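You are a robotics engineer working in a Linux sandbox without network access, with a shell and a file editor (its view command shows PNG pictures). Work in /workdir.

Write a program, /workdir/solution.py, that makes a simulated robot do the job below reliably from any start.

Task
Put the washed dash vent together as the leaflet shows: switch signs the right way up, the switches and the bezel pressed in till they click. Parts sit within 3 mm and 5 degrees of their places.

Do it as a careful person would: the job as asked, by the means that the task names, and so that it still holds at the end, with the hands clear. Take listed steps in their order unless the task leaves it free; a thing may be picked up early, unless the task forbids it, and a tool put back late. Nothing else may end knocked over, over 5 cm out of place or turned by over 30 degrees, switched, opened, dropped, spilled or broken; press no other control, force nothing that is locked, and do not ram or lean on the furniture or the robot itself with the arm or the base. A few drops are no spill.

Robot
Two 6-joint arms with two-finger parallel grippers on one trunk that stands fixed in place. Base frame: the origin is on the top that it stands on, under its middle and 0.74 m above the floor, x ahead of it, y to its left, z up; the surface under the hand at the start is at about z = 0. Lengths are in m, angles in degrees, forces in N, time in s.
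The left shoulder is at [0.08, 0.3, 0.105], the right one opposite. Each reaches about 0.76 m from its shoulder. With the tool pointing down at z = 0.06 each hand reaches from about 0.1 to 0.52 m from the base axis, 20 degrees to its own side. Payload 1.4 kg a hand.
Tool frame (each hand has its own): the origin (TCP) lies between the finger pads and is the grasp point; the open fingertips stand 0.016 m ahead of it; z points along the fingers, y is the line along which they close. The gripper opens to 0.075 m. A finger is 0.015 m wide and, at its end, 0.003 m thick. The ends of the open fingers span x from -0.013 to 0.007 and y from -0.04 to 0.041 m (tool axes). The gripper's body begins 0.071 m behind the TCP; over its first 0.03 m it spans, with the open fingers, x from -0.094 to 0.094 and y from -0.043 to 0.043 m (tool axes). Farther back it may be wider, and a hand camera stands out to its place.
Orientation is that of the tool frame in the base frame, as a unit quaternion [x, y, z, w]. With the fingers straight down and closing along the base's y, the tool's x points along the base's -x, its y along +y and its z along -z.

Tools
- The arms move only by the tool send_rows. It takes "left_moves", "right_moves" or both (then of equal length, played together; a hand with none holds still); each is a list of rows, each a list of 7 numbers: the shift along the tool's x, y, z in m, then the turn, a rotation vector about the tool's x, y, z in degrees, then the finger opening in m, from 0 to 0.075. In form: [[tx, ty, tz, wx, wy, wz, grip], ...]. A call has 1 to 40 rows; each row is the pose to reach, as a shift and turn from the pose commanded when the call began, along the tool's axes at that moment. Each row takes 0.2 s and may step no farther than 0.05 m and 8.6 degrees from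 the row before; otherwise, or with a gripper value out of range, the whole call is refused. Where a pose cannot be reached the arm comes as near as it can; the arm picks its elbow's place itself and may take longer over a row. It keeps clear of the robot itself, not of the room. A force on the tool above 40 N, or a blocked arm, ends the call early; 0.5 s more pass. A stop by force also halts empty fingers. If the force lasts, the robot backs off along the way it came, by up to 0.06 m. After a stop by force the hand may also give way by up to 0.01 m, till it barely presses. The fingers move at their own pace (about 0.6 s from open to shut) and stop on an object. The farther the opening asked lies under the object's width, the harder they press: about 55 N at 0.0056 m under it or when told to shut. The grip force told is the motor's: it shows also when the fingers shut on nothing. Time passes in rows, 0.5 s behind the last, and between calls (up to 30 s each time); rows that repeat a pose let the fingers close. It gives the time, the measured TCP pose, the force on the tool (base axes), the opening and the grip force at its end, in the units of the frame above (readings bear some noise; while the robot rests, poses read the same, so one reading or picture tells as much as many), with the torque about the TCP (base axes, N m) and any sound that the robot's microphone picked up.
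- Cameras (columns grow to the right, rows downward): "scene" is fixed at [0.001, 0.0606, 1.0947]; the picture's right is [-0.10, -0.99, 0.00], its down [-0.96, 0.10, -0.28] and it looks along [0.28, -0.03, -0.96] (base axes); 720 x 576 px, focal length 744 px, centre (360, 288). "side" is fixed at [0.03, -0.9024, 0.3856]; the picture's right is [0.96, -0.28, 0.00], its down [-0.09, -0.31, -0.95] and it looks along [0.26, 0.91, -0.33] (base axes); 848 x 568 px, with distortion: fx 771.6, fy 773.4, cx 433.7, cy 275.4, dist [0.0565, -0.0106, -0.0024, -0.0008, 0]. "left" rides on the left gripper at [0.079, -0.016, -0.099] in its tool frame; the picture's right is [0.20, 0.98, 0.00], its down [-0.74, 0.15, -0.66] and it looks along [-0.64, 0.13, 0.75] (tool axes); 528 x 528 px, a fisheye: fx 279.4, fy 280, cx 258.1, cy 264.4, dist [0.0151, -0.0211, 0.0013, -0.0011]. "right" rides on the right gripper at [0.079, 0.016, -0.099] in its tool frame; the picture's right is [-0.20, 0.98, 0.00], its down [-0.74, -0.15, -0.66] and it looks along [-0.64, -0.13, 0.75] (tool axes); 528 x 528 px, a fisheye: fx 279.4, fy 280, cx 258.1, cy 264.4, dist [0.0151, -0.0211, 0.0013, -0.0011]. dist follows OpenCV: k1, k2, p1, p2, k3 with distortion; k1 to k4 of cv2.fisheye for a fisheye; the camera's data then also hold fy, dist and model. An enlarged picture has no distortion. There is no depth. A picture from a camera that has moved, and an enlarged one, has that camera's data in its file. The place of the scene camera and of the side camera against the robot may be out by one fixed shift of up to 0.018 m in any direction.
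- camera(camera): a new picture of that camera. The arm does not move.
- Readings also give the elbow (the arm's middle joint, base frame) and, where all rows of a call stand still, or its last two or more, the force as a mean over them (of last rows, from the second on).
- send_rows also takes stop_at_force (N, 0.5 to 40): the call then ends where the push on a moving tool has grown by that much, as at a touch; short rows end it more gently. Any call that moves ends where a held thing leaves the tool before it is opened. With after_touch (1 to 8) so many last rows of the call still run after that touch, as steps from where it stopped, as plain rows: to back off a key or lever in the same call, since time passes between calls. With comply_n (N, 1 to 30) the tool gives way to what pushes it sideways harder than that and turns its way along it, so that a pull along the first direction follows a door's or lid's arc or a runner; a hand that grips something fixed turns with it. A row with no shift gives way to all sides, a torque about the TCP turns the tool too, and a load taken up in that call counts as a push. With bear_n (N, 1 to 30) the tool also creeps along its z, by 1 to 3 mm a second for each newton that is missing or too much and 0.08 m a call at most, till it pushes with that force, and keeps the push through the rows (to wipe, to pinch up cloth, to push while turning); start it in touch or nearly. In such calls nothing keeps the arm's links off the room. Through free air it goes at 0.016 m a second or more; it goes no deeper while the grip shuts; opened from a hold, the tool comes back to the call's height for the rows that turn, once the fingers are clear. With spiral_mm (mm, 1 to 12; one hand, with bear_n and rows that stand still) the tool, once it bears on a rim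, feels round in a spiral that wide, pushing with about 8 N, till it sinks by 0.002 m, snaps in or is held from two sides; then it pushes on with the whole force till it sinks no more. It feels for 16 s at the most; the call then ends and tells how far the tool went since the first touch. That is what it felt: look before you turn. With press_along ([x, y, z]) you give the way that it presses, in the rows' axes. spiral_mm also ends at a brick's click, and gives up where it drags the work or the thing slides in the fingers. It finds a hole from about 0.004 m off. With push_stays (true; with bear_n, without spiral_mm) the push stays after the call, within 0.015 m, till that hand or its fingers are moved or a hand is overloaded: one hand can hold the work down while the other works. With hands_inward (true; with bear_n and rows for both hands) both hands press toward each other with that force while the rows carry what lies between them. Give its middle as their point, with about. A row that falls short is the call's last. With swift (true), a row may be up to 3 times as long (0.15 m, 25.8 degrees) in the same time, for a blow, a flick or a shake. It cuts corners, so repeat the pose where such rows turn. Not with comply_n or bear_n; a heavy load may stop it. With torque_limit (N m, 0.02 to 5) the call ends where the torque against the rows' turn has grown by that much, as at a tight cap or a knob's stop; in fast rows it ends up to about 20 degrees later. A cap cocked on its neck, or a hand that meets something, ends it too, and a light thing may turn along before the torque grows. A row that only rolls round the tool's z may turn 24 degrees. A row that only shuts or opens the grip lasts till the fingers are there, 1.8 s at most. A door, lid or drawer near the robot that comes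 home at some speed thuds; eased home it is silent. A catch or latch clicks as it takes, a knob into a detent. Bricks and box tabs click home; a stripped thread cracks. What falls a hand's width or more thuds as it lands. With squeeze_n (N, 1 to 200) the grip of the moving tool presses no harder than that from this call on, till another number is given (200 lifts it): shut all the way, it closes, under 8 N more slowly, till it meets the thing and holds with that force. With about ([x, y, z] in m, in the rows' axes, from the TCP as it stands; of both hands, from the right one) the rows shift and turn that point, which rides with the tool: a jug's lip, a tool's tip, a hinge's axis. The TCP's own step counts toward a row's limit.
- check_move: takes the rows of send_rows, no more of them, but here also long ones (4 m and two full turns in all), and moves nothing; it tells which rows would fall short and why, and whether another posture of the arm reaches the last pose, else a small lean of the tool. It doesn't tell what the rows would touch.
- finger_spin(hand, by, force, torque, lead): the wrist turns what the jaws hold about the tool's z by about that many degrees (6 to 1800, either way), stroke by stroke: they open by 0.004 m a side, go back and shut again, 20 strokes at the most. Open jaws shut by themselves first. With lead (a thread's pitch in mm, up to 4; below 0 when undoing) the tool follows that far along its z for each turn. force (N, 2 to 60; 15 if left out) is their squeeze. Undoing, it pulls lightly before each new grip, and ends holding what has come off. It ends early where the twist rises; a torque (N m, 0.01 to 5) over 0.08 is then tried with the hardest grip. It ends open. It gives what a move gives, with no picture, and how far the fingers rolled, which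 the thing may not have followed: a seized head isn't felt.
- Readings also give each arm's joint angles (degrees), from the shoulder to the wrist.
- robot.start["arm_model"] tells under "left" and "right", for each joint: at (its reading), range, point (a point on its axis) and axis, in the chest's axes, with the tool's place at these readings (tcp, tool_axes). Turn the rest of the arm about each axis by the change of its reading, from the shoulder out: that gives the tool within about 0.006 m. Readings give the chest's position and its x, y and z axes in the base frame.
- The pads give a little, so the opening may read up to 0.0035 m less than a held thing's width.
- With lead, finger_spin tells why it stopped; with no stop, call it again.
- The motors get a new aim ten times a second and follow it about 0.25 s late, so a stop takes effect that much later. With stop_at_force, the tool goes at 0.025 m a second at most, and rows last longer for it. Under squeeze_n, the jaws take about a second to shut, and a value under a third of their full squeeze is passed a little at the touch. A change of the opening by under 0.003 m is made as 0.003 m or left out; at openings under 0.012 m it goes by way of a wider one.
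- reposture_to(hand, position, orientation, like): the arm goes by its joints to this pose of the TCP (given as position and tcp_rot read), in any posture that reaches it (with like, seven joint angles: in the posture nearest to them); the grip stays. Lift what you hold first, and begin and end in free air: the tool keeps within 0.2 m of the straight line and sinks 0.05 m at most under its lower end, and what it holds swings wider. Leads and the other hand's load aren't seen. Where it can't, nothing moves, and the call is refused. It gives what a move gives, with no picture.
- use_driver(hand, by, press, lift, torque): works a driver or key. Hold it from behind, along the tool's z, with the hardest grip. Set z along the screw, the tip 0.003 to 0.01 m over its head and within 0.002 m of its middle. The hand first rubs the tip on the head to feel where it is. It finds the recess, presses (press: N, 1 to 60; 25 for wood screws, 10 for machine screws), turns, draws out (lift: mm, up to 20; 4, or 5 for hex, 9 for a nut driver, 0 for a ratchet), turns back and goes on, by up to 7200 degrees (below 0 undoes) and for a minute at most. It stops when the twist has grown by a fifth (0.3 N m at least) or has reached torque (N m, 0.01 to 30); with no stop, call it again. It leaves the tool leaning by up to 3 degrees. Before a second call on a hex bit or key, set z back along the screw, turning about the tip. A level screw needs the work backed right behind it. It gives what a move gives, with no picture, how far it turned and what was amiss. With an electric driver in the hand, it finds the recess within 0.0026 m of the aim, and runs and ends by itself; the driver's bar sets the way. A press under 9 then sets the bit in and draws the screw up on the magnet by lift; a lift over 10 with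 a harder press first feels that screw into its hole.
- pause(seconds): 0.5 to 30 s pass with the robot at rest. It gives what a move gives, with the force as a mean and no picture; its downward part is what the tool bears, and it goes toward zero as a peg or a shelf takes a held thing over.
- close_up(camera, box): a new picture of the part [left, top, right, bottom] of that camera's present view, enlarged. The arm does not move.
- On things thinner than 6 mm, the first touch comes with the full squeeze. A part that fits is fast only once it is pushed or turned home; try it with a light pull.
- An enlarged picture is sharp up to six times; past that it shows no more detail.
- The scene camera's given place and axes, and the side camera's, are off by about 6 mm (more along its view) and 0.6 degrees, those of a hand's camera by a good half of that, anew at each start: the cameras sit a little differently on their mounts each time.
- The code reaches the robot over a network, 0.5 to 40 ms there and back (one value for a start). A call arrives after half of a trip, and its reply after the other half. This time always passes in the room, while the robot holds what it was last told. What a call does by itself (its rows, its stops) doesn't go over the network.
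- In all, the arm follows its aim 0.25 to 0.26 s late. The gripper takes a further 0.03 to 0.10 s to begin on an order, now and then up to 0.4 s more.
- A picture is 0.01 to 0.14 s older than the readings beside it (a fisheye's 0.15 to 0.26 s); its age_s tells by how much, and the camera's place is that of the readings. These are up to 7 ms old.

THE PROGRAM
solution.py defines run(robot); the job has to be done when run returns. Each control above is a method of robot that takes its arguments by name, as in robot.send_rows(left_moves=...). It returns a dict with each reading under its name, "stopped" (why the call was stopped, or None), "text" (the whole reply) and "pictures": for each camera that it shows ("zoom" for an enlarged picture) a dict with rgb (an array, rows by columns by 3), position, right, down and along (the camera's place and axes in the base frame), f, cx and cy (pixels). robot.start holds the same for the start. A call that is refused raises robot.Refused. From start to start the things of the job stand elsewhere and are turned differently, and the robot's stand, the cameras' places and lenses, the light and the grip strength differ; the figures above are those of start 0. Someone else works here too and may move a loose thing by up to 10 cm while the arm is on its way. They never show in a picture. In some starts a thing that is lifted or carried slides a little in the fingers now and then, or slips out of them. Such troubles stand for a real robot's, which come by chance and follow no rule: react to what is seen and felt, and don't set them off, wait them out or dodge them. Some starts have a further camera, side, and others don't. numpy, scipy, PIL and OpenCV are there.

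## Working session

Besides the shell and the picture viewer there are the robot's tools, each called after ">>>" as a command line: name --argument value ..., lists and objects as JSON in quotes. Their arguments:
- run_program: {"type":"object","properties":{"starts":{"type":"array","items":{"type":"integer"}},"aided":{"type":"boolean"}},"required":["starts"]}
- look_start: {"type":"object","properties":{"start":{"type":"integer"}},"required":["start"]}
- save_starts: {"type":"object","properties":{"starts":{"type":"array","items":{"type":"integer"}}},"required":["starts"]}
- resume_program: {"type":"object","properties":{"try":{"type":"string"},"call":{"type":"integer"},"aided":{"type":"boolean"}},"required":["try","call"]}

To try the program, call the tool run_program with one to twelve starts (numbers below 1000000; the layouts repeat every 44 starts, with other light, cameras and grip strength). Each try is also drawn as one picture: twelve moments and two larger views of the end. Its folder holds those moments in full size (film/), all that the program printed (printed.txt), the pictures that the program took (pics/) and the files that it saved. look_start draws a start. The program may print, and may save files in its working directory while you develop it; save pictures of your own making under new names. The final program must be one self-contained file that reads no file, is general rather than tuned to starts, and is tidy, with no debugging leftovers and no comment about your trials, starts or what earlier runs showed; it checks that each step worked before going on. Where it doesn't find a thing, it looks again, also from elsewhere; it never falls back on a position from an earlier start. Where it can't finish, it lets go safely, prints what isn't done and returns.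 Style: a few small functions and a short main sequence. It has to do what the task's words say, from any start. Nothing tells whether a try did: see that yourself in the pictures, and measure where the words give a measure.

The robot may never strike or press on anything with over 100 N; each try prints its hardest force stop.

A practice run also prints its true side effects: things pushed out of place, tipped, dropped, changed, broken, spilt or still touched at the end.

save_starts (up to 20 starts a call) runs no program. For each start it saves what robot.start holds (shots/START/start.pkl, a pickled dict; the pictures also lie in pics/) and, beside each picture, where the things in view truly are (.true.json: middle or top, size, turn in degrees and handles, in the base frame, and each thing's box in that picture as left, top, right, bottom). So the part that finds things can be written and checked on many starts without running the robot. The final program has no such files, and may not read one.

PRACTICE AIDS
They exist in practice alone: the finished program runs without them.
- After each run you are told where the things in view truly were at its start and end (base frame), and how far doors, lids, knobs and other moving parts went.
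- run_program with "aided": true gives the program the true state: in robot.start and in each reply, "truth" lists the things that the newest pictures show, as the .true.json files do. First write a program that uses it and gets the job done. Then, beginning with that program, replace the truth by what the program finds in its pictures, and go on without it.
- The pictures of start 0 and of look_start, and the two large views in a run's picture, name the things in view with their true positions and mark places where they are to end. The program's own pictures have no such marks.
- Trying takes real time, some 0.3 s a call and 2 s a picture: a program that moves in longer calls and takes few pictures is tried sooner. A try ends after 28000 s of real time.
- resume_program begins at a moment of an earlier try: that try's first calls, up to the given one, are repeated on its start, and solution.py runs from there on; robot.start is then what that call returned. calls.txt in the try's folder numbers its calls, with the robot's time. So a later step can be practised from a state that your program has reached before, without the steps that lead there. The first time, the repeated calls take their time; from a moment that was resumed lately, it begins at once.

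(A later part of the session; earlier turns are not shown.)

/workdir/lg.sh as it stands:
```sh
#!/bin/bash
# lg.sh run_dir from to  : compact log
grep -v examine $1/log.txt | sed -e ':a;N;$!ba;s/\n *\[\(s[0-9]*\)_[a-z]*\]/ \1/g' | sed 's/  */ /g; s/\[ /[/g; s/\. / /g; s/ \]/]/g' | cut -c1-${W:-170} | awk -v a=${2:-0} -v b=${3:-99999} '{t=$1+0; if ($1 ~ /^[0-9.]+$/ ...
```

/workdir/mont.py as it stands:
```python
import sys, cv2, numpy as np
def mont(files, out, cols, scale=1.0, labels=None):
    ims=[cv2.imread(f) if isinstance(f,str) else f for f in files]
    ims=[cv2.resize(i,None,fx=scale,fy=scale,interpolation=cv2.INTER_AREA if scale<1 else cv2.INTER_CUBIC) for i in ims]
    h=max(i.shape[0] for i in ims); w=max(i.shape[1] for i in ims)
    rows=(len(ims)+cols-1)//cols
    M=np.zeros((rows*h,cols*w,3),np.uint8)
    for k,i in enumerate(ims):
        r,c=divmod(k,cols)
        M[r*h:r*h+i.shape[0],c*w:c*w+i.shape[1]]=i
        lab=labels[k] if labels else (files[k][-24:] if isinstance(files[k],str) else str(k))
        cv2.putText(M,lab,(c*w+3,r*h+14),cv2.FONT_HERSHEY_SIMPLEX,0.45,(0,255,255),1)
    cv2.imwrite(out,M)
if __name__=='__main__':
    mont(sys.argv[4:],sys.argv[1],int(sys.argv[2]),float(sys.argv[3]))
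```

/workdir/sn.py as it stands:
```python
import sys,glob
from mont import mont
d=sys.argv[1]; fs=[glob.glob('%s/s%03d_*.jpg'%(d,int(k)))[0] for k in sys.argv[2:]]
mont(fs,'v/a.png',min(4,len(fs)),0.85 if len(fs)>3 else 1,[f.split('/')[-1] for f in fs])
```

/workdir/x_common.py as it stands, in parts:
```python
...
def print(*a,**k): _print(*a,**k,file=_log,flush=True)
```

>>> run_program --starts '[1,2,12,6,14]' --aided true

```text
start 1: the program ran to its end; ended at 59 s after 39 calls; force stops 0; side effects: none; picture: runs/019_start1/film.png
truly, at the start (base frame, m): short vane middle [0.24, -0.245, 0.016], turned -90.0 degrees; short vane middle [0.272, -0.245, 0.016], turned -90.0 degrees; short vane middle [0.304, -0.245, 0.016], turned -90.0 degrees; short vane middle [0.336, -0.245, 0.016], turned -90.0 degrees; long vane middle [0.25, 0.305, 0.017], turned -90.0 degrees; long vane middle [0.282, 0.305, 0.017], turned -90.0 degrees; long vane middle [0.346, 0.305, 0.017], turned -90.0 degrees; long vane middle [0.41, 0.305, 0.017], turned -90.0 degrees; slider vane middle [0.484, 0.371, 0.004], turned -5.0 degrees; slider vane middle [0.494, 0.3, 0.004], turned 34.0 degrees; vent thumbwheel middle [0.553, -0.334, 0.015], turned -55.0 degrees; vent thumbwheel middle [0.424, -0.417, 0.015], turned 134.0 degrees; hazard switch middle [0.53, -0.247, 0.014], turned 131.0 degrees; demister switch middle [0.422, -0.345, 0.014], turned -143.0 degrees; lock switch middle [0.52, -0.138, 0.014], turned -95.0 degrees; vent bezel middle [0.446, 0.055, 0.009], turned -83.0 degrees
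truly, at the end (base frame, m): short vane middle [0.24, -0.245, 0.016], turned -90.0 degrees; short vane middle [0.272, -0.245, 0.016], turned -90.0 degrees; short vane middle [0.304, -0.245, 0.016], turned -90.0 degrees; short vane middle [0.336, -0.245, 0.016], turned -90.0 degrees; long vane middle [0.25, 0.305, 0.017], turned -90.0 degrees; long vane middle [0.282, 0.305, 0.017], turned -90.0 degrees; long vane middle [0.346, 0.305, 0.017], turned -90.0 degrees; long vane middle [0.41, 0.305, 0.017], turned -90.0 degrees; slider vane middle [0.484, 0.371, 0.004], turned -5.0 degrees; slider vane middle [0.494, 0.3, 0.004], turned 34.0 degrees; vent thumbwheel middle [0.553, -0.334, 0.015], turned -55.0 degrees; vent thumbwheel middle [0.409, -0.396, 0.009], turned -53.0 degrees; hazard switch middle [0.53, -0.247, 0.014], turned 131.0 degrees; demister switch middle [0.422, -0.345, 0.014], turned -143.0 degrees; lock switch middle [0.52, -0.138, 0.014], turned -95.0 degrees; vent bezel middle [0.446, 0.055, 0.009], turned -83.0 degrees

start 2: the program ran to its end; ended at 152 s after 89 calls; force stops 1, the hardest at 40 N; side effects: none; picture: runs/019_start2/film.png
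truly, at the start (base frame, m): short vane middle [0.19, -0.395, 0.016], turned -90.0 degrees; short vane middle [0.222, -0.395, 0.016], turned -90.0 degrees; short vane middle [0.254, -0.395, 0.016], turned -90.0 degrees; short vane middle [0.286, -0.395, 0.016], turned -90.0 degrees; long vane middle [0.2, 0.155, 0.017], turned -90.0 degrees; long vane middle [0.232, 0.155, 0.017], turned -90.0 degrees; long vane middle [0.296, 0.155, 0.017], turned -90.0 degrees; long vane middle [0.36, 0.155, 0.017], turned -90.0 degrees; slider vane middle [0.447, 0.211, 0.004], turned -20.0 degrees; slider vane middle [0.416, 0.101, 0.004], turned 49.0 degrees; vent thumbwheel middle [0.441, -0.308, 0.015], turned -135.0 degrees; vent thumbwheel middle [0.483, -0.192, 0.015], turned -2.0 degrees; hazard switch middle [0.385, -0.395, 0.016], turned -90.0 degrees; demister switch middle [0.549, -0.448, 0.014], turned -73.0 degrees; lock switch middle [0.547, -0.358, 0.014], turned 25.0 degrees; vent bezel middle [0.37, -0.12, 0.009], turned -90.0 degrees
truly, at the end (base frame, m): short vane middle [0.19, -0.395, 0.016], turned -90.0 degrees; short vane middle [0.222, -0.395, 0.016], turned -90.0 degrees; short vane middle [0.254, -0.395, 0.016], turned -90.0 degrees; short vane middle [0.286, -0.395, 0.016], turned -90.0 degrees; long vane middle [0.2, 0.155, 0.017], turned -90.0 degrees; long vane middle [0.232, 0.155, 0.017], turned -90.0 degrees; long vane middle [0.296, 0.155, 0.017], turned -90.0 degrees; long vane middle [0.36, 0.155, 0.017], turned -90.0 degrees; slider vane middle [0.447, 0.211, 0.004], turned -20.0 degrees; slider vane middle [0.416, 0.101, 0.004], turned 49.0 degrees; vent thumbwheel middle [0.441, -0.308, 0.015], turned -135.0 degrees; vent thumbwheel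 middle [0.483, -0.192, 0.015], turned -2.0 degrees; hazard switch middle [0.247, -0.12, 0.067], turned -90.0 degrees; demister switch middle [0.22, -0.12, 0.067], turned -89.0 degrees; lock switch middle [0.547, -0.358, 0.014], turned 25.0 degrees; vent bezel middle [0.37, -0.12, 0.009], turned -90.0 degrees

start 12: the program ran to its end; ended at 555 s after 399 calls; force stops 0; side effects: none; picture: runs/019_start12/film.png
truly, at the start (base frame, m): short vane middle [0.24, -0.145, 0.016], turned -90.0 degrees; short vane middle [0.272, -0.145, 0.016], turned -90.0 degrees; short vane middle [0.304, -0.145, 0.016], turned -90.0 degrees; short vane middle [0.336, -0.145, 0.016], turned -90.0 degrees; long vane middle [0.25, 0.405, 0.017], turned -90.0 degrees; long vane middle [0.282, 0.405, 0.017], turned -90.0 degrees; long vane middle [0.346, 0.405, 0.017], turned -90.0 degrees; long vane middle [0.41, 0.405, 0.017], turned -90.0 degrees; slider vane middle [0.14, 0.459, 0.004], turned 63.0 degrees; slider vane middle [0.526, 0.221, 0.004], turned 89.0 degrees; vent thumbwheel middle [0.203, 0.053, 0.015], turned 161.0 degrees; vent thumbwheel middle [0.34, 0.027, 0.015], turned 0.0 degrees; hazard switch middle [0.503, -0.117, 0.014], turned 2.0 degrees; demister switch middle [0.427, -0.242, 0.014], turned -74.0 degrees; lock switch middle [0.42, -0.033, 0.014], turned -48.0 degrees; vent bezel middle [0.438, 0.163, 0.009], turned -83.0 degrees
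truly, at the end (base frame, m): short vane middle [0.27, 0.178, 0.031], turned 0.0 degrees; short vane middle [0.27, 0.044, 0.031], turned 180.0 degrees; short vane middle [0.27, 0.216, 0.031], turned 0.0 degrees; short vane middle [0.27, 0.082, 0.031], turned 180.0 degrees; long vane middle [0.293, 0.197, 0.06], turned 90.0 degrees; long vane middle [0.248, 0.197, 0.06], turned 90.0 degrees; long vane middle [0.293, 0.063, 0.06], turned 90.0 degrees; long vane middle [0.247, 0.063, 0.06], turned 90.0 degrees; slider vane middle [0.27, 0.063, 0.063], turned 90.0 degrees; slider vane middle [0.27, 0.196, 0.063], turned 90.0 degrees; vent thumbwheel middle [0.203, 0.053, 0.015], turned 161.0 degrees; vent thumbwheel middle [0.34, 0.027, 0.015], turned 0.0 degrees; hazard switch middle [0.503, -0.117, 0.014], turned 2.0 degrees; demister switch middle [0.427, -0.242, 0.014], turned -74.0 degrees; lock switch middle [0.42, -0.033, 0.014], turned -48.0 degrees; vent bezel middle [0.438, 0.163, 0.009], turned -83.0 degrees

start 6: the program ran to its end; ended at 103 s after 74 calls; force stops 0; side effects: none; picture: runs/019_start6/film.png
truly, at the start (base frame, m): short vane middle [0.24, -0.445, 0.016], turned -90.0 degrees; short vane middle [0.272, -0.445, 0.016], turned -90.0 degrees; short vane middle [0.304, -0.445, 0.016], turned -90.0 degrees; short vane middle [0.336, -0.445, 0.016], turned -90.0 degrees; long vane middle [0.25, 0.105, 0.017], turned -90.0 degrees; long vane middle [0.282, 0.105, 0.017], turned -90.0 degrees; long vane middle [0.346, 0.105, 0.017], turned -90.0 degrees; long vane middle [0.41, 0.105, 0.017], turned -90.0 degrees; slider vane middle [0.314, 0.105, 0.02], turned -90.0 degrees; slider vane middle [0.147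, 0.024, 0.004], turned 116.0 degrees; vent thumbwheel middle [0.212, -0.556, 0.015], turned 164.0 degrees; vent thumbwheel middle [0.097, -0.461, 0.015], turned 128.0 degrees; hazard switch middle [0.554, -0.4, 0.014], turned 22.0 degrees; demister switch middle [0.517, -0.524, 0.014], turned 111.0 degrees; lock switch middle [0.55, -0.339, 0.014], turned -14.0 degrees; vent bezel middle [0.388, -0.138, 0.009], turned 85.0 degrees
truly, at the end (base frame, m): short vane middle [0.24, -0.445, 0.016], turned -90.0 degrees; short vane middle [0.272, -0.445, 0.016], turned -90.0 degrees; short vane middle [0.304, -0.445, 0.016], turned -90.0 degrees; short vane middle [0.336, -0.445, 0.016], turned -90.0 degrees; long vane middle [0.25, 0.105, 0.017], turned -90.0 degrees; long vane middle [0.282, 0.105, 0.017], turned -90.0 degrees; long vane middle [0.346, 0.105, 0.017], turned -90.0 degrees; long vane middle [0.41, 0.105, 0.017], turned -90.0 degrees; slider vane middle [0.27, -0.103, 0.063], turned -90.0 degrees; slider vane middle [0.148, 0.074, 0.004], turned 118.0 degrees; vent thumbwheel middle [0.212, -0.556, 0.015], turned 164.0 degrees; vent thumbwheel middle [0.097, -0.461, 0.015], turned 128.0 degrees; hazard switch middle [0.554, -0.4, 0.014], turned 22.0 degrees; demister switch middle [0.517, -0.524, 0.014], turned 111.0 degrees; lock switch middle [0.55, -0.339, 0.014], turned -14.0 degrees; vent bezel middle [0.388, -0.138, 0.009], turned 85.0 degrees

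start 14: the program ran to its end; ended at 144 s after 104 calls; force stops 0; side effects: vent rear1 is still touched; picture: runs/019_start14/film.png
truly, at the start (base frame, m): short vane middle [0.24, -0.345, 0.016], turned -90.0 degrees; short vane middle [0.272, -0.345, 0.016], turned -90.0 degrees; short vane middle [0.304, -0.345, 0.016], turned -90.0 degrees; short vane middle [0.336, -0.345, 0.016], turned -90.0 degrees; long vane middle [0.25, 0.205, 0.017], turned -90.0 degrees; long vane middle [0.282, 0.205, 0.017], turned -90.0 degrees; long vane middle [0.346, 0.205, 0.017], turned -90.0 degrees; long vane middle [0.41, 0.205, 0.017], turned -90.0 degrees; slider vane middle [0.49, 0.221, 0.004], turned -83.0 degrees; slider vane middle [0.147, 0.141, 0.004], turned -67.0 degrees; vent thumbwheel middle [0.196, -0.156, 0.015], turned 138.0 degrees; vent thumbwheel middle [0.32, -0.462, 0.015], turned -41.0 degrees; hazard switch middle [0.435, -0.345, 0.016], turned -90.0 degrees; demister switch middle [0.547, -0.401, 0.014], turned -164.0 degrees; lock switch middle [0.489, -0.293, 0.011], turned -110.0 degrees; vent bezel middle [0.425, -0.052, 0.009], turned 94.0 degrees
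truly, at the end (base frame, m): short vane middle [0.27, 0.018, 0.076], turned -1.0 degrees; short vane middle [0.272, -0.345, 0.016], turned -90.0 degrees; short vane middle [0.304, -0.345, 0.016], turned -90.0 degrees; short vane middle [0.336, -0.345, 0.016], turned -90.0 degrees; long vane middle [0.25, 0.205, 0.017], turned -90.0 degrees; long vane middle [0.282, 0.205, 0.017], turned -90.0 degrees; long vane middle [0.346, 0.205, 0.017], turned -90.0 degrees; long vane middle [0.41, 0.205, 0.017], turned -90.0 degrees; slider vane middle [0.49, 0.221, 0.004], turned -83.0 degrees; slider vane middle [0.147, 0.141, 0.004], turned -67.0 degrees; vent thumbwheel middle [0.196, -0.156, 0.015], turned 138.0 degrees; vent thumbwheel middle [0.32, -0.462, 0.015], turned -41.0 degrees; hazard switch middle [0.435, -0.345, 0.016], turned -90.0 degrees; demister switch middle [0.547, -0.401, 0.014], turned -164.0 degrees; lock switch middle [0.489, -0.293, 0.011], turned -110.0 degrees; vent bezel middle [0.27, -0.07, 0.067], turned 90.0 degrees
```

```bash
cd /workdir && W=330 ./lg.sh runs/019_start2 30 | grep -v '^ *[0-9.]* reach' | grep -v 'File\|~~\|\^^' | cut -c1-330; echo =====; W=300 ./lg.sh runs/019_start14 30 | grep -v '^ *[0-9.]* reach' | grep -v 'File\|~~\|\^^' | head -36
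```

```text
 36.6 survey [('beze', 150, 0, 17, 0.94), ('slid', 224, 323, 5, 0.69), ('slid', 202, 216, 5, 0.64), ('haza', 165, -275, 30, 1.74), ('demi', 330, -328, 28, 0.85), ('shor', 66, -275, 27, 1.52), ('shor', 2, -275, 27, 1.49), ('shor', -30, -275, 27, 1.49), ('shor', 34, -275, 27, 1.48), ('lock', 327, -239, 28, 0.83), ('long', 140, 275
 36.6 pick hazard switch right [165 -275 30.] width 26.0 tool z [1.7 0 -9.8]
 49.9 locate right 0.90 0.88 405 [-0.4 -2.2 0 0.1 -0.2 -0.1]
 49.9 sight hazard switch 0.91 0.86 361 [0.1 0.1 0.4 -0.1 -0.1 -0.1] TRUE [165 -275 16.] err [0.1 0 0.4] tilt 0/0 yaw -90 s001
 53.4 sight hazard switch 0.94 0.92 374 [-0.7 -0.4 0 0.2 0.1 -0] TRUE [165 -275 16.] err [-0.5 -0.3 0.4] tilt 0/0 yaw -90 s002
 56.0 closed 25.0 of 26.0
 58.4 hold 0.84 0.82 270 [-0.5 -0 -0.6 0.1 -0.1 0.3] op 25.0 TRUE [165 -274 62.] err [-0.4 -1.1 0.1] tilt 0/0 yaw -90 s003
 58.4 seat hazard switch right [27 0 96.] tool z [1.7 0 -9.9]
 61.4 locate right 0.94 0.93 500 [1.5 0.4 0.1 -0 0.2 -0.1]
 61.4 hold 0.86 0.85 267 [-0.4 0 -0.7 0.1 0.1 0.3] op 25.0 TRUE [28 4 111.] err [-0 -0.1 0.6] tilt 1/1 yaw -90 s004
 61.4 aim 0.98 500 learnt [0 -0.1 0.1 -0 0 0] off [1.2 3.6 29.5 1 0.8 0.1] s005
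 65.9 hold 0.90 0.89 267 [-0.4 0 -0.7 -0 0.1 0.2] op 25.0 TRUE [27 -1 89.] err [0.2 -0.6 0.1] tilt 1/0 yaw -90 s006
 65.9 aim 0.97 500 learnt [0.2 0.5 0.1 -0.1 0 -0.1] off [-0 -1 7 -0.4 -0.2 0.2] s007
 67.2 hold 0.89 0.87 267 [-0.4 0 -0.7 0.1 0.2 0.3] op 25.0 TRUE [28 0 83.] err [-0.2 0.7 0.2] tilt 0/0 yaw -90 s008
 67.2 aim 0.97 490 learnt [0 -0.2 0.2 0.1 0 -0] off [0.8 0.4 0.9 -0 -0.2 -0] s009
 85.4 CALL 47 ['bear_n', 'press_along', 'spiral_mm'] None | right joints allow a turn about the tool's z of: [70.0, -170.0] / the right tool went since the first touch: [-0.0003, 0.0, -0.0001]
 85.4 bear 6 {'spiral_mm': 3} [-0.8 -1.3 8.1]
 85.4 hold wider 0.78 0.59
 85.4 hold 0.78 0.59 267 [-0.4 0 -0.7 -0.3 0.2 0.1] op 25.0 TRUE [27 0 67.] err [-1.1 1.7 -0.6] tilt 1/0 yaw -91 s010
 85.4 aim 0.90 472 learnt [-1.4 -1.3 -0.5 0.1 -0.2 0.1] off [0.1 0.3 -14.9 -0 -0.4 -0.7] s011
 89.1 CALL 49 ['bear_n', 'press_along'] None | right joints allow a turn about the tool's z of: [70.0, -170.0]
 89.1 bear 30 {} [-0.5 -2.9 26]
 89.1 hold 0.82 0.61 267 [-0.5 0 -0.6 -0.2 0.2 0.2] op 25.0 TRUE [27 0 67.] err [-1.8 -1.1 -4.9] tilt 2/1 yaw -90 s012
 89.1 aim 0.25 493 learnt [0 0 0 0 0 -0.] off [-2.1 -1.1 -19.9 -0 -1.2 -0.1] s013
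 90.0 CALL 51 {} stopped in row 1 (right hand): the force on the tool passed its limit at 40 N (the readings are from after the stop); the commanded pose is now the measured one | right joints allow a turn about the tool's z of: [70.0, -170.0] / stops so far: 1, the hardest at 40 N / stopped in row 1 (right hand): the force on t
 92.4 depth house 0.92 31 35 83 27 25 24 18 -> [0.1 0.3 1.3 0.3 -0.2 0] 391 TRUE [27 0 67.] err [0.1 0.4 0.3] tilt 0/0 yaw -90 s014
 94.8 locate right 0.93 0.92 500 [-0.1 0.6 -0.5 -0.1 -0.1 -0]
 94.8 depth house 0.98 22 31 88 88 24 27 31 -> [-0.2 0.3 1.7 0.1 -0.1 -0.1] 395 TRUE [27 0 67.] err [-0.2 0.3 0.8] tilt 0/0 yaw -90 s015
 94.8 real 97
 94.8 pick demister switch right [329.6 -328.4 28] width 26.0 tool z [4.8 1.4 -8.7]
 99.4 locate right 0.00 0.00 0 [-0 0 0 -0 0 0.]
 99.4 sight demister switch 0.81 0.80 454 [-2.3 1 -0.2 0.2 0.4 -0.2] TRUE [329 -328 14.] err [-1.7 0.5 -0.1] tilt 0/0 yaw -73 s016
 101.0 sight demister switch 0.84 0.81 463 [0.1 -0.2 1.1 -0.1 -0.3 0.1] TRUE [329 -328 14.] err [-1.6 0.3 0.9] tilt 0/0 yaw -73 s017
 105.3 closed 25.2 of 26.0
 108.0 hold 0.83 0.80 293 [0.6 -0 0.6 0.5 0 0] op 25.2 TRUE [327 -325 56.] err [-1 1.5 -0.3] tilt 1/1 yaw -73 s018
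 108.0 seat demister switch right [0 0 96.] tool z [4.9 0.1 -8.7]
 113.2 locate right 0.87 0.84 500 [-0 0.9 -0.5 -0.2 0 0.1]
 113.2 hold 0.87 0.81 287 [0.3 -0.1 0.8 0.8 -0.4 -0] op 25.2 TRUE [0 6 114.] err [-0.3 -0.6 0.6] tilt 1/0 yaw -89 s019
 113.2 aim 0.91 500 learnt [-0.1 -0 0.2 -0 0 0] off [-0 5.2 32.5 0.6 0.1 0.2] s020
 122.9 hold 0.85 0.83 285 [0.7 0 0.5 0.5 0.1 -0.1] op 25.2 TRUE [-1 1 89.] err [0.7 -1 0.8] tilt 1/0 yaw -89 s021
 122.9 aim 0.92 500 learnt [0.9 1.1 -0.3 -0.2 0.1 -0.2] off [-1.1 1 7.6 0.3 0.3 0.5] s022
 124.2 hold 0.83 0.82 287 [0.6 -0 0.6 0.6 -0.2 0.1] op 25.2 TRUE [-1 0 80.] err [-0.2 0.3 0.8] tilt 0/0 yaw -90 s023
 124.2 aim 0.88 500 learnt [-0.1 -0.4 0.2 0.1 -0 0.1] off [-1 -0.1 -1.4 -0.2 0.1 0] s024
 142.0 CALL 81 ['bear_n', 'press_along', 'spiral_mm'] None | right joints allow a turn about the tool's z of: [60.0, -190.0] / the right tool went since the first touch: [0.0003, -0.0002, 0.0003] / stops so far: 1, the hardest at 40 N
 142.0 bear 6 {'spiral_mm': 3} [-2.5 -1 8.3]
 142.0 hold wider 0.62 0.55
 142.0 hold 0.76 0.63 285 [0.7 -0.1 0.5 0.7 0 -0.3] op 25.2 TRUE [0 0 70.] err [0.5 -1 0.2] tilt 2/1 yaw -90 s025
 142.0 aim 0.90 500 learnt [-0.1 0.7 -0.3 -0.1 -0 -0.1] off [0.3 -0.4 -11.5 0.8 -0.8 -0.2] s026
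 145.7 CALL 83 ['bear_n', 'press_along'] None | right joints allow a turn about the tool's z of: [60.0, -190.0] / stops so far: 1, the hardest at 40 N
 145.7 bear 30 {} [-7 -1 27.7]
 145.7 hold 0.80 0.75 286 [0.7 -0.1 0.5 1 0.1 -0.1] op 25.2 TRUE [0 0 71.] err [-1.5 -2.2 -5.3] tilt 3/2 yaw -89 s027
 145.7 aim 0.34 494 learnt [0 -0 0 -0 0 0.] off [-2 -2.4 -16.3 0.8 -2.1 0.2] s028
 149.4 depth house 0.92 22 37 40 36 33 42 36 -> [0.1 0.3 11.5 -0.6 0.4 -0.1] 337 TRUE [0 0 67.] err [0 0.2 10.6] tilt 0/0 yaw -89 s029
Traceback (most recent call last):
<run_path>.Setback: the right arm fell short (None)
=====
 37.4 survey [('beze', 155, 18, 17, 0.79), ('slid', -131, 208, 5, 0.72), ('slid', 211, 290, 5, 0.62), ('haza', 165, -275, 30, 1.71), ('demi', 278, -332, 28, 0.78), ('shor', -30, -275, 27, 1.55), ('shor', 66, -275, 27, 1.32), ('shor', 34, -275, 27, 1.29), ('shor', 2, -275, 27, 1.21), ('lock', 232, -2
 37.4 pick bezel right [155 17.9 17.1] width 46.0 tool z [2.2 0.1 -9.8]
 54.6 locate right 0.87 0.84 345 [-0 1.9 1.4 0.5 1.1 0.1]
 54.6 sight bezel 0.91 0.89 500 [-1.7 3.5 -0.4 0.8 -3.1 -0.1] TRUE [155 18 9.] err [-1.8 3.2 -0.8] tilt 0/0 yaw 94 s001
 58.5 sight bezel 0.90 0.88 500 [0.7 0.1 0.2 -0 -0.2 -0.1] TRUE [155 18 9.] err [-1.1 3.3 -0.6] tilt 0/1 yaw 94 s002
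 63.3 closed 44.9 of 46.0
 66.0 hold 0.80 0.78 500 [-0.3 0.2 -0.2 0.6 -0.2 0.2] op 44.9 TRUE [155 19 58.] err [-1.7 4.6 -0.1] tilt 1/1 yaw 94 s003
 66.0 seat bezel right [0 0 85.] tool z [1.8 0.1 -9.8]
 68.0 locate right 0.82 0.79 500 [-0.2 -2.2 0.2 -0.5 -0.2 0.2]
 68.0 hold 0.78 0.76 500 [-0.3 0.1 -0.3 0.5 -0 0.1] op 44.9 TRUE [-2 -1 95.] err [0.1 0.7 0.6] tilt 1/0 yaw 91 s004
 68.0 aim 0.87 500 learnt [0.1 -0.2 0.2 -0 -0.1 -0] off [1.8 0.4 18.9 -0.2 -0.8 0.8] s005
 77.4 hold 0.81 0.78 500 [-0.4 0.1 -0.2 0.5 -0.1 0.1] op 44.9 TRUE [-2 0 83.] err [1.1 -0.7 0.9] tilt 0/0 yaw 91 s006
 77.4 aim 0.79 500 learnt [1.5 1.2 0.4 -0.1 0.2 -0.3] off [2.3 -0.5 6.8 0.2 -0.5 0.5] s007
 78.7 hold 0.80 0.78 500 [-0.4 0.1 -0.2 0.5 -0.1 0.1] op 44.9 TRUE [1 -1 76.] err [0 0 0.] tilt 0/0 yaw 90 s008
 78.7 aim 0.71 500 learnt [-0.1 0 -0.1 -0 -0 -0] off [-1.1 0.9 -0.3 -0.1 -0.2 -0.1] s009
 82.8 CALL 54 ['bear_n', 'press_along', 'spiral_mm'] stopped in row 3 (right hand): it sank and bears again, or is held from two sides; the commanded pose is now the measured one | right joints allow a turn about the tool's z of: [70.0, -170.0] / the right tool went since the first touch: [-0.0007, 
 82.8 bear 6 {'spiral_mm': 3} [0.6 1.7 4.5]
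 82.8 hold 0.82 0.77 500 [-0.4 0.1 -0.3 0.8 0.4 0] op 44.9 TRUE [0 0 67.] err [-0.3 -0.1 -0.1] tilt 0/0 yaw 90 s010
 82.8 aim 0.68 398 learnt [-0.3 -0.1 0.5 0.1 -0 0] off [-0.1 0.3 -10 0.1 -0.2 -0] s011
 86.4 depth house 0.63 23 46 73 87 34 27 -> [-0.7 0.3 1.1 0.3 -0.4 -0.2] 500 TRUE [0 0 67.] err [0.7 -0.4 -1.4] tilt 0/0 yaw 90 s012
 89.0 locate right 0.74 0.66 500 [-0.6 -0.3 -0.8 0.1 -0.3 -0]
 89.0 depth house 0.59 39 79 89 89 89 27 -> [-0 0.1 2.6 -0.1 -0.3 -0.1] 500 TRUE [0 0 67.] err [-0 -0 0.1] tilt 0/0 yaw 90 s013
 89.0 real 90
 89.0 pick short vane right [-30 -275 27.] width 4.0 tool z [-0 -1.7 -9.8]
 94.4 locate right 0.84 0.82 497 [-6.2 1.2 -2.2 -0.2 -0.3 -0]
 94.4 sight short vane 0.81 0.69 176 [-0.3 -0.4 0.6 -1 -0.5 0.1] TRUE [-30 -275 16.] err [-0.5 -0.5 0.1] tilt 0/1 yaw -90 s014
 96.1 sight short vane 0.90 0.73 135 [0.5 -0.3 -0 -0.1 -0.7 0.1] TRUE [-30 -275 16.] err [-0 -1 0.1] tilt 0/1 yaw -90 s015
 98.7 closed 3.1 of 4.0
 101.3 hold 0.91 0.78 109 [-0.1 0.1 0.4 0.2 -0.3 -0.6] op 3.1 TRUE [-30 -275 62.] err [-1.5 -1.2 -0] tilt 0/1 yaw -90 s016
 101.3 seat short vane right [0 86 80.8] tool z [1.6 0 -9.9]
 105.7 locate right 0.75 0.72 500 [-0 1 0.6 -0.1 -0 -0.1]
 105.7 hold 0.83 0.69 111 [0.6 0.1 0.3 -0.1 1.8 -0.2] op 3.1 TRUE [-1 83 101.] err [1.1 0.6 0.4] tilt 1/1 yaw -1 s017
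 105.7 aim 0.62 332 learnt [-0 -0.8 0.5 -0.1 -0.1 -0] off [0.5 -3.3 31.6 0.7 1.6 -1.2] s018
 113.4 hold 0.84 0.77 110 [-0 0.1 0.3 -0.1 -0.3 -0.6] op 3.1 TRUE [-1 86 90.] err [2.1 -0.1 0.2] tilt 1/2 yaw 0 s019
 113.4 aim 0.65 316 learnt [0.1 -0.4 0.4 0.1 0.1 0.1] off [0.7 -0.5 20.5 -0.2 -2 0.3] s020
 115.5 hold 0.80 0.72 111 [0.5 0.1 0.4 0.1 0.7 -0.3] op 3.1 TRUE [0 88 76.] err [2 -1.3 -0.3] tilt 0/0 yaw -1 s021
```

```bash
cd /workdir && grep -il 'click\|sound\|thud' runs/019*/log.txt runs/019*/printed.txt; grep -h CALL runs/019_start{2,14,1,6,12}/log.txt | sed 's/right joints allow[^/]*\///' | cut -c1-520; for n in 1 6; do echo == $n; W=210 ./lg.sh runs/019_start$n $((n==1?38:75)) | grep -v 'File\|~~\|\^^' | tail -16; done
```

```text
  85.4    CALL 47 ['bear_n', 'press_along', 'spiral_mm'] None |  the right tool went since the first touch: [-0.0003, 0.0, -0.0001]
  89.1    CALL 49 ['bear_n', 'press_along'] None | right joints allow a turn about the tool's z of: [70.0, -170.0]
  90.0    CALL 51 {} stopped in row 1 (right hand): the force on the tool passed its limit at 40 N (the readings are from after the stop); the commanded pose is now the measured one |  stops so far: 1, the hardest at 40 N / stopped in row 1 (right hand): the force on the tool passed its limit at 40 N (the readings are from after the stop); the commanded pose is now the measured one
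 142.0    CALL 81 ['bear_n', 'press_along', 'spiral_mm'] None |  the right tool went since the first touch: [0.0003, -0.0002, 0.0003] / stops so far: 1, the hardest at 40 N
 145.7    CALL 83 ['bear_n', 'press_along'] None |  stops so far: 1, the hardest at 40 N
  82.8    CALL 54 ['bear_n', 'press_along', 'spiral_mm'] stopped in row 3 (right hand): it sank and bears again, or is held from two sides; the commanded pose is now the measured one |  the right tool went since the first touch: [-0.0007, 0.0002, -0.0084] / stopped in row 3 (right hand): it sank and bears again, or is held from two sides; the commanded pose is now the measured one
== 1
 52.5 locate right 0.85 0.73 500 [-3.4 -0.8 -3.1 0.3 -0.9 0.1]
 52.5 sight any 0.65 0.55
 52.5 sight thumbwheel 0.65 0.53 221 [0 0.6 -0.1 -2 -0.3 1.6] TRUE [154 -447 15.] err [0.5 0.8 -0.5] tilt 0/0 yaw 134 s001
 54.7 reach [-2 1.9 0.5 0.1 -0.2 0.2]
 55.6 reach [-0.8 1.7 0.2 -0.5 0.1 -0.1]
 55.6 sight thumbwheel 0.64 0.51 225 [-1.2 -0.6 0.7 -0.1 0.3 -0.1] TRUE [154 -447 15.] err [-0.6 0.2 0.3] tilt 0/0 yaw 134 s002
 57.1 reach [-0.1 -0 -0.8 0.3 -0.1 0]
 58.0 closed 0.0 of 9.0
Traceback (most recent call last):
<run_path>.Setback: the right hand missed the thumbwheel
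== 6
 90.9 real 94
 90.9 plan slider vane cost 7.4 first 2.2
 90.9 pick slider vane left [-114.5 197.8 4.8] width 25.0 tool z [2.8 -2.8 -9.2]
 98.8 locate wider 0.68 0.62
 98.8 locate left 0.68 0.66 500 [1.5 0 1.5 -0.1 0.4 0]
 98.8 sight any 0.65 0.48
 98.8 sight slider vane 0.56 0.45 319 [-0.2 -0.2 0.7 2 1.6 2.9] TRUE [-123 194 4.] err [0 -0.4 0.4] tilt 83/83 yaw 116 s014
 101.7 reach [-1.9 -0 -1.9 0.3 -0.3 0.1]
 102.6 reach [-1.5 -0.6 -1 0.2 -0.4 0.1]
 102.6 sight slider vane 0.20 0.11 307 [-0.5 0.1 -0 0.1 0.3 -0.5] TRUE [-122 244 4.] err [-1.4 -50.3 0.4] tilt 83/83 yaw 118 s015
Traceback (most recent call last):
<run_path>.Setback: the slider vane is not where it was
```

```bash
cd /workdir && ls runs/019_start1/film | tr '\n' ' '; tail -8 runs/019_start1/calls.txt; grep 'pick\|plan' runs/019_start1/log.txt; python3 sn.py runs/019_start1 1 2; cat > solution.py <<'E'
import numpy as np
from scipy.spatial.transform import Rotation as R
def run(robot):
    r=robot.start; print(list(r.keys()))
    down=lambda r:(-R.from_quat(r['right_tcp_rot']).as_matrix()[2]).tolist()
    def show(tag,r):
        print(tag,np.round(np.array(r['right_position'])*1000,1),r.get('right_mean force',r['right_ft_force']),r['stopped'],[k for k in r if not k.startswith(('left_','right_','chest')) and k not in('clock','stopped','text','pictures')])
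        print('    ',[l for l in r['text'].splitlines() if not any(l.startswith(s+'_'+k) for s in('left','right') for k in('pos','tcp','ft','mom','open','fing','joint','elbow','mean')) and not l.startswith(('chest','clock','truth','right joints'))])
    def tr():
        t=robot.camera(camera='right')['truth']; print('     ',[(x['centre'],x['tilt'],x['foot_top_z']) for x in t if x['name']=='hazard switch'])
    d=np.array(down(r))
    for i in range(9):
        r=robot.send_rows(right_moves=[[*(d*0.005),0,0,0,0.0]]*3); show('push%d'%i,r)
        if i%3==2 or r['stopped']: tr()
        if r['stopped']: break
    for i in range(6):
        r=robot.send_rows(right_moves=[[*(d*-0.008),0,0,0,0.0]]*3); show('pull%d'%i,r)
    tr()
E
```

```text
00_0s.png 01_6s.png 02_19s.png 03_19s.png 04_26s.png 05_36s.png 06_36s.png 07_42s.png 08_52s.png 09_52s.png 10_58s.png 11_59s.png 32 52.6 s camera
33 52.8 s close_up
34 54.7 s send_rows
35 55.6 s send_rows
36 55.6 s close_up
37 57.1 s send_rows
38 58.0 s send_rows
39 59.0 s send_rows
  36.3 pick thumbwheel right [ 154.5 -446.8   14.6] width 9.0 tool z [ 1.5  0.8 -9.9]
    pick(bench, step.arm, part, step.grip)
  File "solution.py", line 1388, in pick
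```

>>> resume_program --try "019_start2" --call 47 --aided true

```text
start 2: the program ran to its end; ended at 102 s after 19 calls; force stops 1, the hardest at 41 N; side effects: vent hazard is still touched; picture: runs/020_start2/film.png
truly, at the start (base frame, m): short vane middle [0.19, -0.395, 0.016], turned -90.0 degrees; short vane middle [0.222, -0.395, 0.016], turned -90.0 degrees; short vane middle [0.254, -0.395, 0.016], turned -90.0 degrees; short vane middle [0.286, -0.395, 0.016], turned -90.0 degrees; long vane middle [0.2, 0.155, 0.017], turned -90.0 degrees; long vane middle [0.232, 0.155, 0.017], turned -90.0 degrees; long vane middle [0.296, 0.155, 0.017], turned -90.0 degrees; long vane middle [0.36, 0.155, 0.017], turned -90.0 degrees; slider vane middle [0.447, 0.211, 0.004], turned -20.0 degrees; slider vane middle [0.416, 0.101, 0.004], turned 49.0 degrees; vent thumbwheel middle [0.441, -0.308, 0.015], turned -135.0 degrees; vent thumbwheel middle [0.483, -0.192, 0.015], turned -2.0 degrees; hazard switch middle [0.385, -0.395, 0.016], turned -90.0 degrees; demister switch middle [0.549, -0.448, 0.014], turned -73.0 degrees; lock switch middle [0.547, -0.358, 0.014], turned 25.0 degrees; vent bezel middle [0.37, -0.12, 0.009], turned -90.0 degrees
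truly, at the end (base frame, m): short vane middle [0.19, -0.395, 0.016], turned -90.0 degrees; short vane middle [0.222, -0.395, 0.016], turned -90.0 degrees; short vane middle [0.254, -0.395, 0.016], turned -90.0 degrees; short vane middle [0.286, -0.395, 0.016], turned -90.0 degrees; long vane middle [0.2, 0.155, 0.017], turned -90.0 degrees; long vane middle [0.232, 0.155, 0.017], turned -90.0 degrees; long vane middle [0.296, 0.155, 0.017], turned -90.0 degrees; long vane middle [0.36, 0.155, 0.017], turned -90.0 degrees; slider vane middle [0.447, 0.211, 0.004], turned -20.0 degrees; slider vane middle [0.416, 0.101, 0.004], turned 49.0 degrees; vent thumbwheel middle [0.441, -0.308, 0.015], turned -135.0 degrees; vent thumbwheel middle [0.483, -0.192, 0.015], turned -2.0 degrees; hazard switch middle [0.244, -0.123, 0.105], turned -90.0 degrees; demister switch middle [0.549, -0.448, 0.014], turned -73.0 degrees; lock switch middle [0.547, -0.358, 0.014], turned 25.0 degrees; vent bezel middle [0.37, -0.12, 0.009], turned -90.0 degrees
e ["right joints allow a turn about the tool's z of", 'truth']
     []
      [([0.247, -0.12, 0.067], 1, [0.053, 0.081])]
push3 [ 241.9 -117.5   84.3] [-0.02, -2.21, 23.4] None ["right joints allow a turn about the tool's z of", 'truth']
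     []
push4 [ 241.7 -117.8   83.4] [-0.29, -2.11, 26.38] None ["right joints allow a turn about the tool's z of", 'truth']
     []
push5 [ 240.5 -118.7   81. ] [-0.14, -2.17, 27.48] None ["right joints allow a turn about the tool's z of", 'truth']
     []
      [([0.247, -0.12, 0.067], 2, [0.053, 0.082])]
push6 [ 240.2 -118.9   80. ] [-0.82, -3.18, 32.17] None ["right joints allow a turn about the tool's z of", 'truth']
     []
push7 [ 240.1 -118.9   79.8] [-0.69, -2.42, 36.05] None ["right joints allow a turn about the tool's z of", 'truth']
     []
push8 [ 241.9 -119.2   85.5] [-0.3, -0.9, 3.3] stopped in row 2 (right hand): the force on the tool passed its limit at 41 N (the readings are from after the stop); the commanded pose is now the measured one ["right joints allow a turn about the tool's z of", 'stops so far', 'stopped in row 2 (right hand)', 'truth']
     ['stops so far: 1, the hardest at 41 N', 'stopped in row 2 (right hand): the force on the tool passed its limit at 41 N (the readings are from after the stop); the commanded pose is now the measured one']
      [([0.247, -0.12, 0.067], 2, [0.053, 0.082])]
pull0 [ 242.1 -118.8   86.6] [-1.42, -2.18, -2.21] None ["right joints allow a turn about the tool's z of", 'stops so far', 'truth']
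     ['stops so far: 1, the hardest at 41 N']
pull1 [ 241.6 -119.3   93.1] [-0.26, -1.42, -1.99] None ["right joints allow a turn about the tool's z of", 'stops so far', 'truth']
     ['stops so far: 1, the hardest at 41 N']
pull2 [ 240.4 -120.5  100.7] [-0.84, -1.39, -2.35] None ["right joints allow a turn about the tool's z of", 'stops so far', 'truth']
     ['stops so far: 1, the hardest at 41 N']
pull3 [ 240.2 -121.4  109.4] [-1.37, -1.45, -2.27] None ["right joints allow a turn about the tool's z of", 'stops so far', 'truth']
     ['stops so far: 1, the hardest at 41 N']
pull4 [ 240.  -121.3  116.5] [-0.93, -1.42, -2.55] None ["right joints allow a turn about the tool's z of", 'stops so far', 'truth']
     ['stops so far: 1, the hardest at 41 N']
pull5 [ 239.8 -121.2  123.9] [-1.0, -1.04, -2.36] None ["right joints allow a turn about the tool's z of", 'stops so far', 'truth']
     ['stops so far: 1, the hardest at 41 N']
      [([0.244, -0.123, 0.105], 1, [0.091, 0.12])]
```

View /workdir/v/a.png

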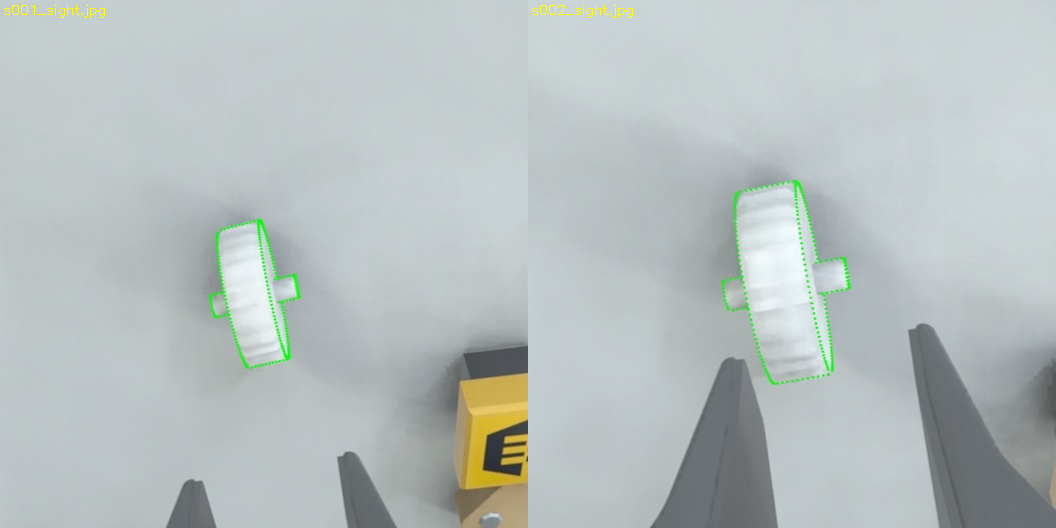

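```bash
cd /workdir && head -c 1500 runs/020_start2/printed.txt; cat > solution.py <<'E'
import numpy as np, cv2
def run(robot):
    def tr(k):
        r=robot.close_up(camera='right',box=[170,170,350,350]); cv2.imwrite('w%d.jpg'%k,r['pictures']['zoom']['rgb'][:,:,::-1]); print(k,[(x['centre'],x['tilt'],x['yaw']) for x in r['truth'] if x['name']=='vent thumbwheel'])
    tr(0)
    for k,g in enumerate((0.017,0.013,0.009,0.0)):
        r=robot.send_rows(right_moves=[[0,0,0,0,0,0,g]]*3); print(r['right_opening'],r['right_finger_force']); tr(k+1)
E
```

```text
['stopped', 'text', 'clock', 'left_position', 'left_tcp_rot', 'left_ft_force', 'left_mean force', 'left_moment', 'left_opening', 'left_finger_force', 'left_joint angles', 'left_elbow', 'right_position', 'right_tcp_rot', 'right_ft_force', 'right_mean force', 'right_moment', 'right_opening', 'right_finger_force', 'right_joint angles', 'right_elbow', "right joints allow a turn about the tool's z of", 'the right tool went since the first touch', 'chest position', 'chest axes', 'truth', 'pictures', 'arm_model']
push0 [ 242.1 -117.3   85.2] [0.2, -2.15, 11.47] None ["right joints allow a turn about the tool's z of", 'truth']
     []
push1 [ 242.1 -117.3   84.9] [0.96, -2.15, 16.24] None ["right joints allow a turn about the tool's z of", 'truth']
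     []
push2 [ 242.1 -117.4   84.4] [0.5, -2.5, 19.8] None ["right joints allow a turn about the tool's z of", 'truth']
     []
      [([0.247, -0.12, 0.067], 1, [0.053, 0.081])]
push3 [ 241.9 -117.5   84.3] [-0.02, -2.21, 23.4] None ["right joints allow a turn about the tool's z of", 'truth']
     []
push4 [ 241.7 -117.8   83.4] [-0.29, -2.11, 26.38] None ["right joints allow a turn about the tool's z of", 'truth']
     []
push5 [ 240.5 -118.7   81. ] [-0.14, -2.17, 27.48] None ["right joints allow a turn about the tool's z of", 'truth']
     []
      [([0.247, -0.12, 0.067], 2, [0.053, 0.082])]
push6 [ 240.2 -118.9   80. ] [-0.82, -3.18, 32.17] None ["right joints allow a turn about the tool's z of", 'truth']
     []
push7 [ 240.1 -118.
```

>>> resume_program --try "019_start1" --call 37 --aided true

```text
start 1: the program ran to its end; ended at 62 s after 9 calls; force stops 0; side effects: none; picture: runs/021_start1/film.png
truly, at the start (base frame, m): short vane middle [0.24, -0.245, 0.016], turned -90.0 degrees; short vane middle [0.272, -0.245, 0.016], turned -90.0 degrees; short vane middle [0.304, -0.245, 0.016], turned -90.0 degrees; short vane middle [0.336, -0.245, 0.016], turned -90.0 degrees; long vane middle [0.25, 0.305, 0.017], turned -90.0 degrees; long vane middle [0.282, 0.305, 0.017], turned -90.0 degrees; long vane middle [0.346, 0.305, 0.017], turned -90.0 degrees; long vane middle [0.41, 0.305, 0.017], turned -90.0 degrees; slider vane middle [0.484, 0.371, 0.004], turned -5.0 degrees; slider vane middle [0.494, 0.3, 0.004], turned 34.0 degrees; vent thumbwheel middle [0.553, -0.334, 0.015], turned -55.0 degrees; vent thumbwheel middle [0.424, -0.417, 0.015], turned 134.0 degrees; hazard switch middle [0.53, -0.247, 0.014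], turned 131.0 degrees; demister switch middle [0.422, -0.345, 0.014], turned -143.0 degrees; lock switch middle [0.52, -0.138, 0.014], turned -95.0 degrees; vent bezel middle [0.446, 0.055, 0.009], turned -83.0 degrees
truly, at the end (base frame, m): short vane middle [0.24, -0.245, 0.016], turned -90.0 degrees; short vane middle [0.272, -0.245, 0.016], turned -90.0 degrees; short vane middle [0.304, -0.245, 0.016], turned -90.0 degrees; short vane middle [0.336, -0.245, 0.016], turned -90.0 degrees; long vane middle [0.25, 0.305, 0.017], turned -90.0 degrees; long vane middle [0.282, 0.305, 0.017], turned -90.0 degrees; long vane middle [0.346, 0.305, 0.017], turned -90.0 degrees; long vane middle [0.41, 0.305, 0.017], turned -90.0 degrees; slider vane middle [0.484, 0.371, 0.004], turned -5.0 degrees; slider vane middle [0.494, 0.3, 0.004], turned 34.0 degrees; vent thumbwheel middle [0.553, -0.334, 0.015], turned -55.0 degrees; vent thumbwheel middle [0.426, -0.414, 0.015], turned 135.0 degrees; hazard switch middle [0.53, -0.247, 0.014], turned 131.0 degrees; demister switch middle [0.422, -0.345, 0.014], turned -143.0 degrees; lock switch middle [0.52, -0.138, 0.014], turned -95.0 degrees; vent bezel middle [0.446, 0.055, 0.009], turned -83.0 degrees
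0 [([0.553, -0.334, 0.015], 0, -55.0), ([0.427, -0.414, 0.015], 12, 134.0)]
0.017 0.2
1 [([0.553, -0.334, 0.015], 0, -55.0), ([0.426, -0.414, 0.015], 11, 134.0)]
0.0132 0.5
2 [([0.553, -0.334, 0.015], 0, -55.0), ([0.426, -0.414, 0.015], 11, 134.0)]
0.0082 0.1
3 [([0.553, -0.334, 0.015], 0, -55.0), ([0.425, -0.413, 0.015], 12, 134.0)]
0.0 38.2
4 [([0.553, -0.334, 0.015], 0, -55.0), ([0.426, -0.414, 0.015], 11, 135.0)]
```

```bash
cd /workdir && python3 -c "
from mont import mont
mont(['runs/021_start1/w%d.jpg'%k for k in range(5)],'v/a.png',5,0.7,list('01234'))"
```

```text
(no output)
```

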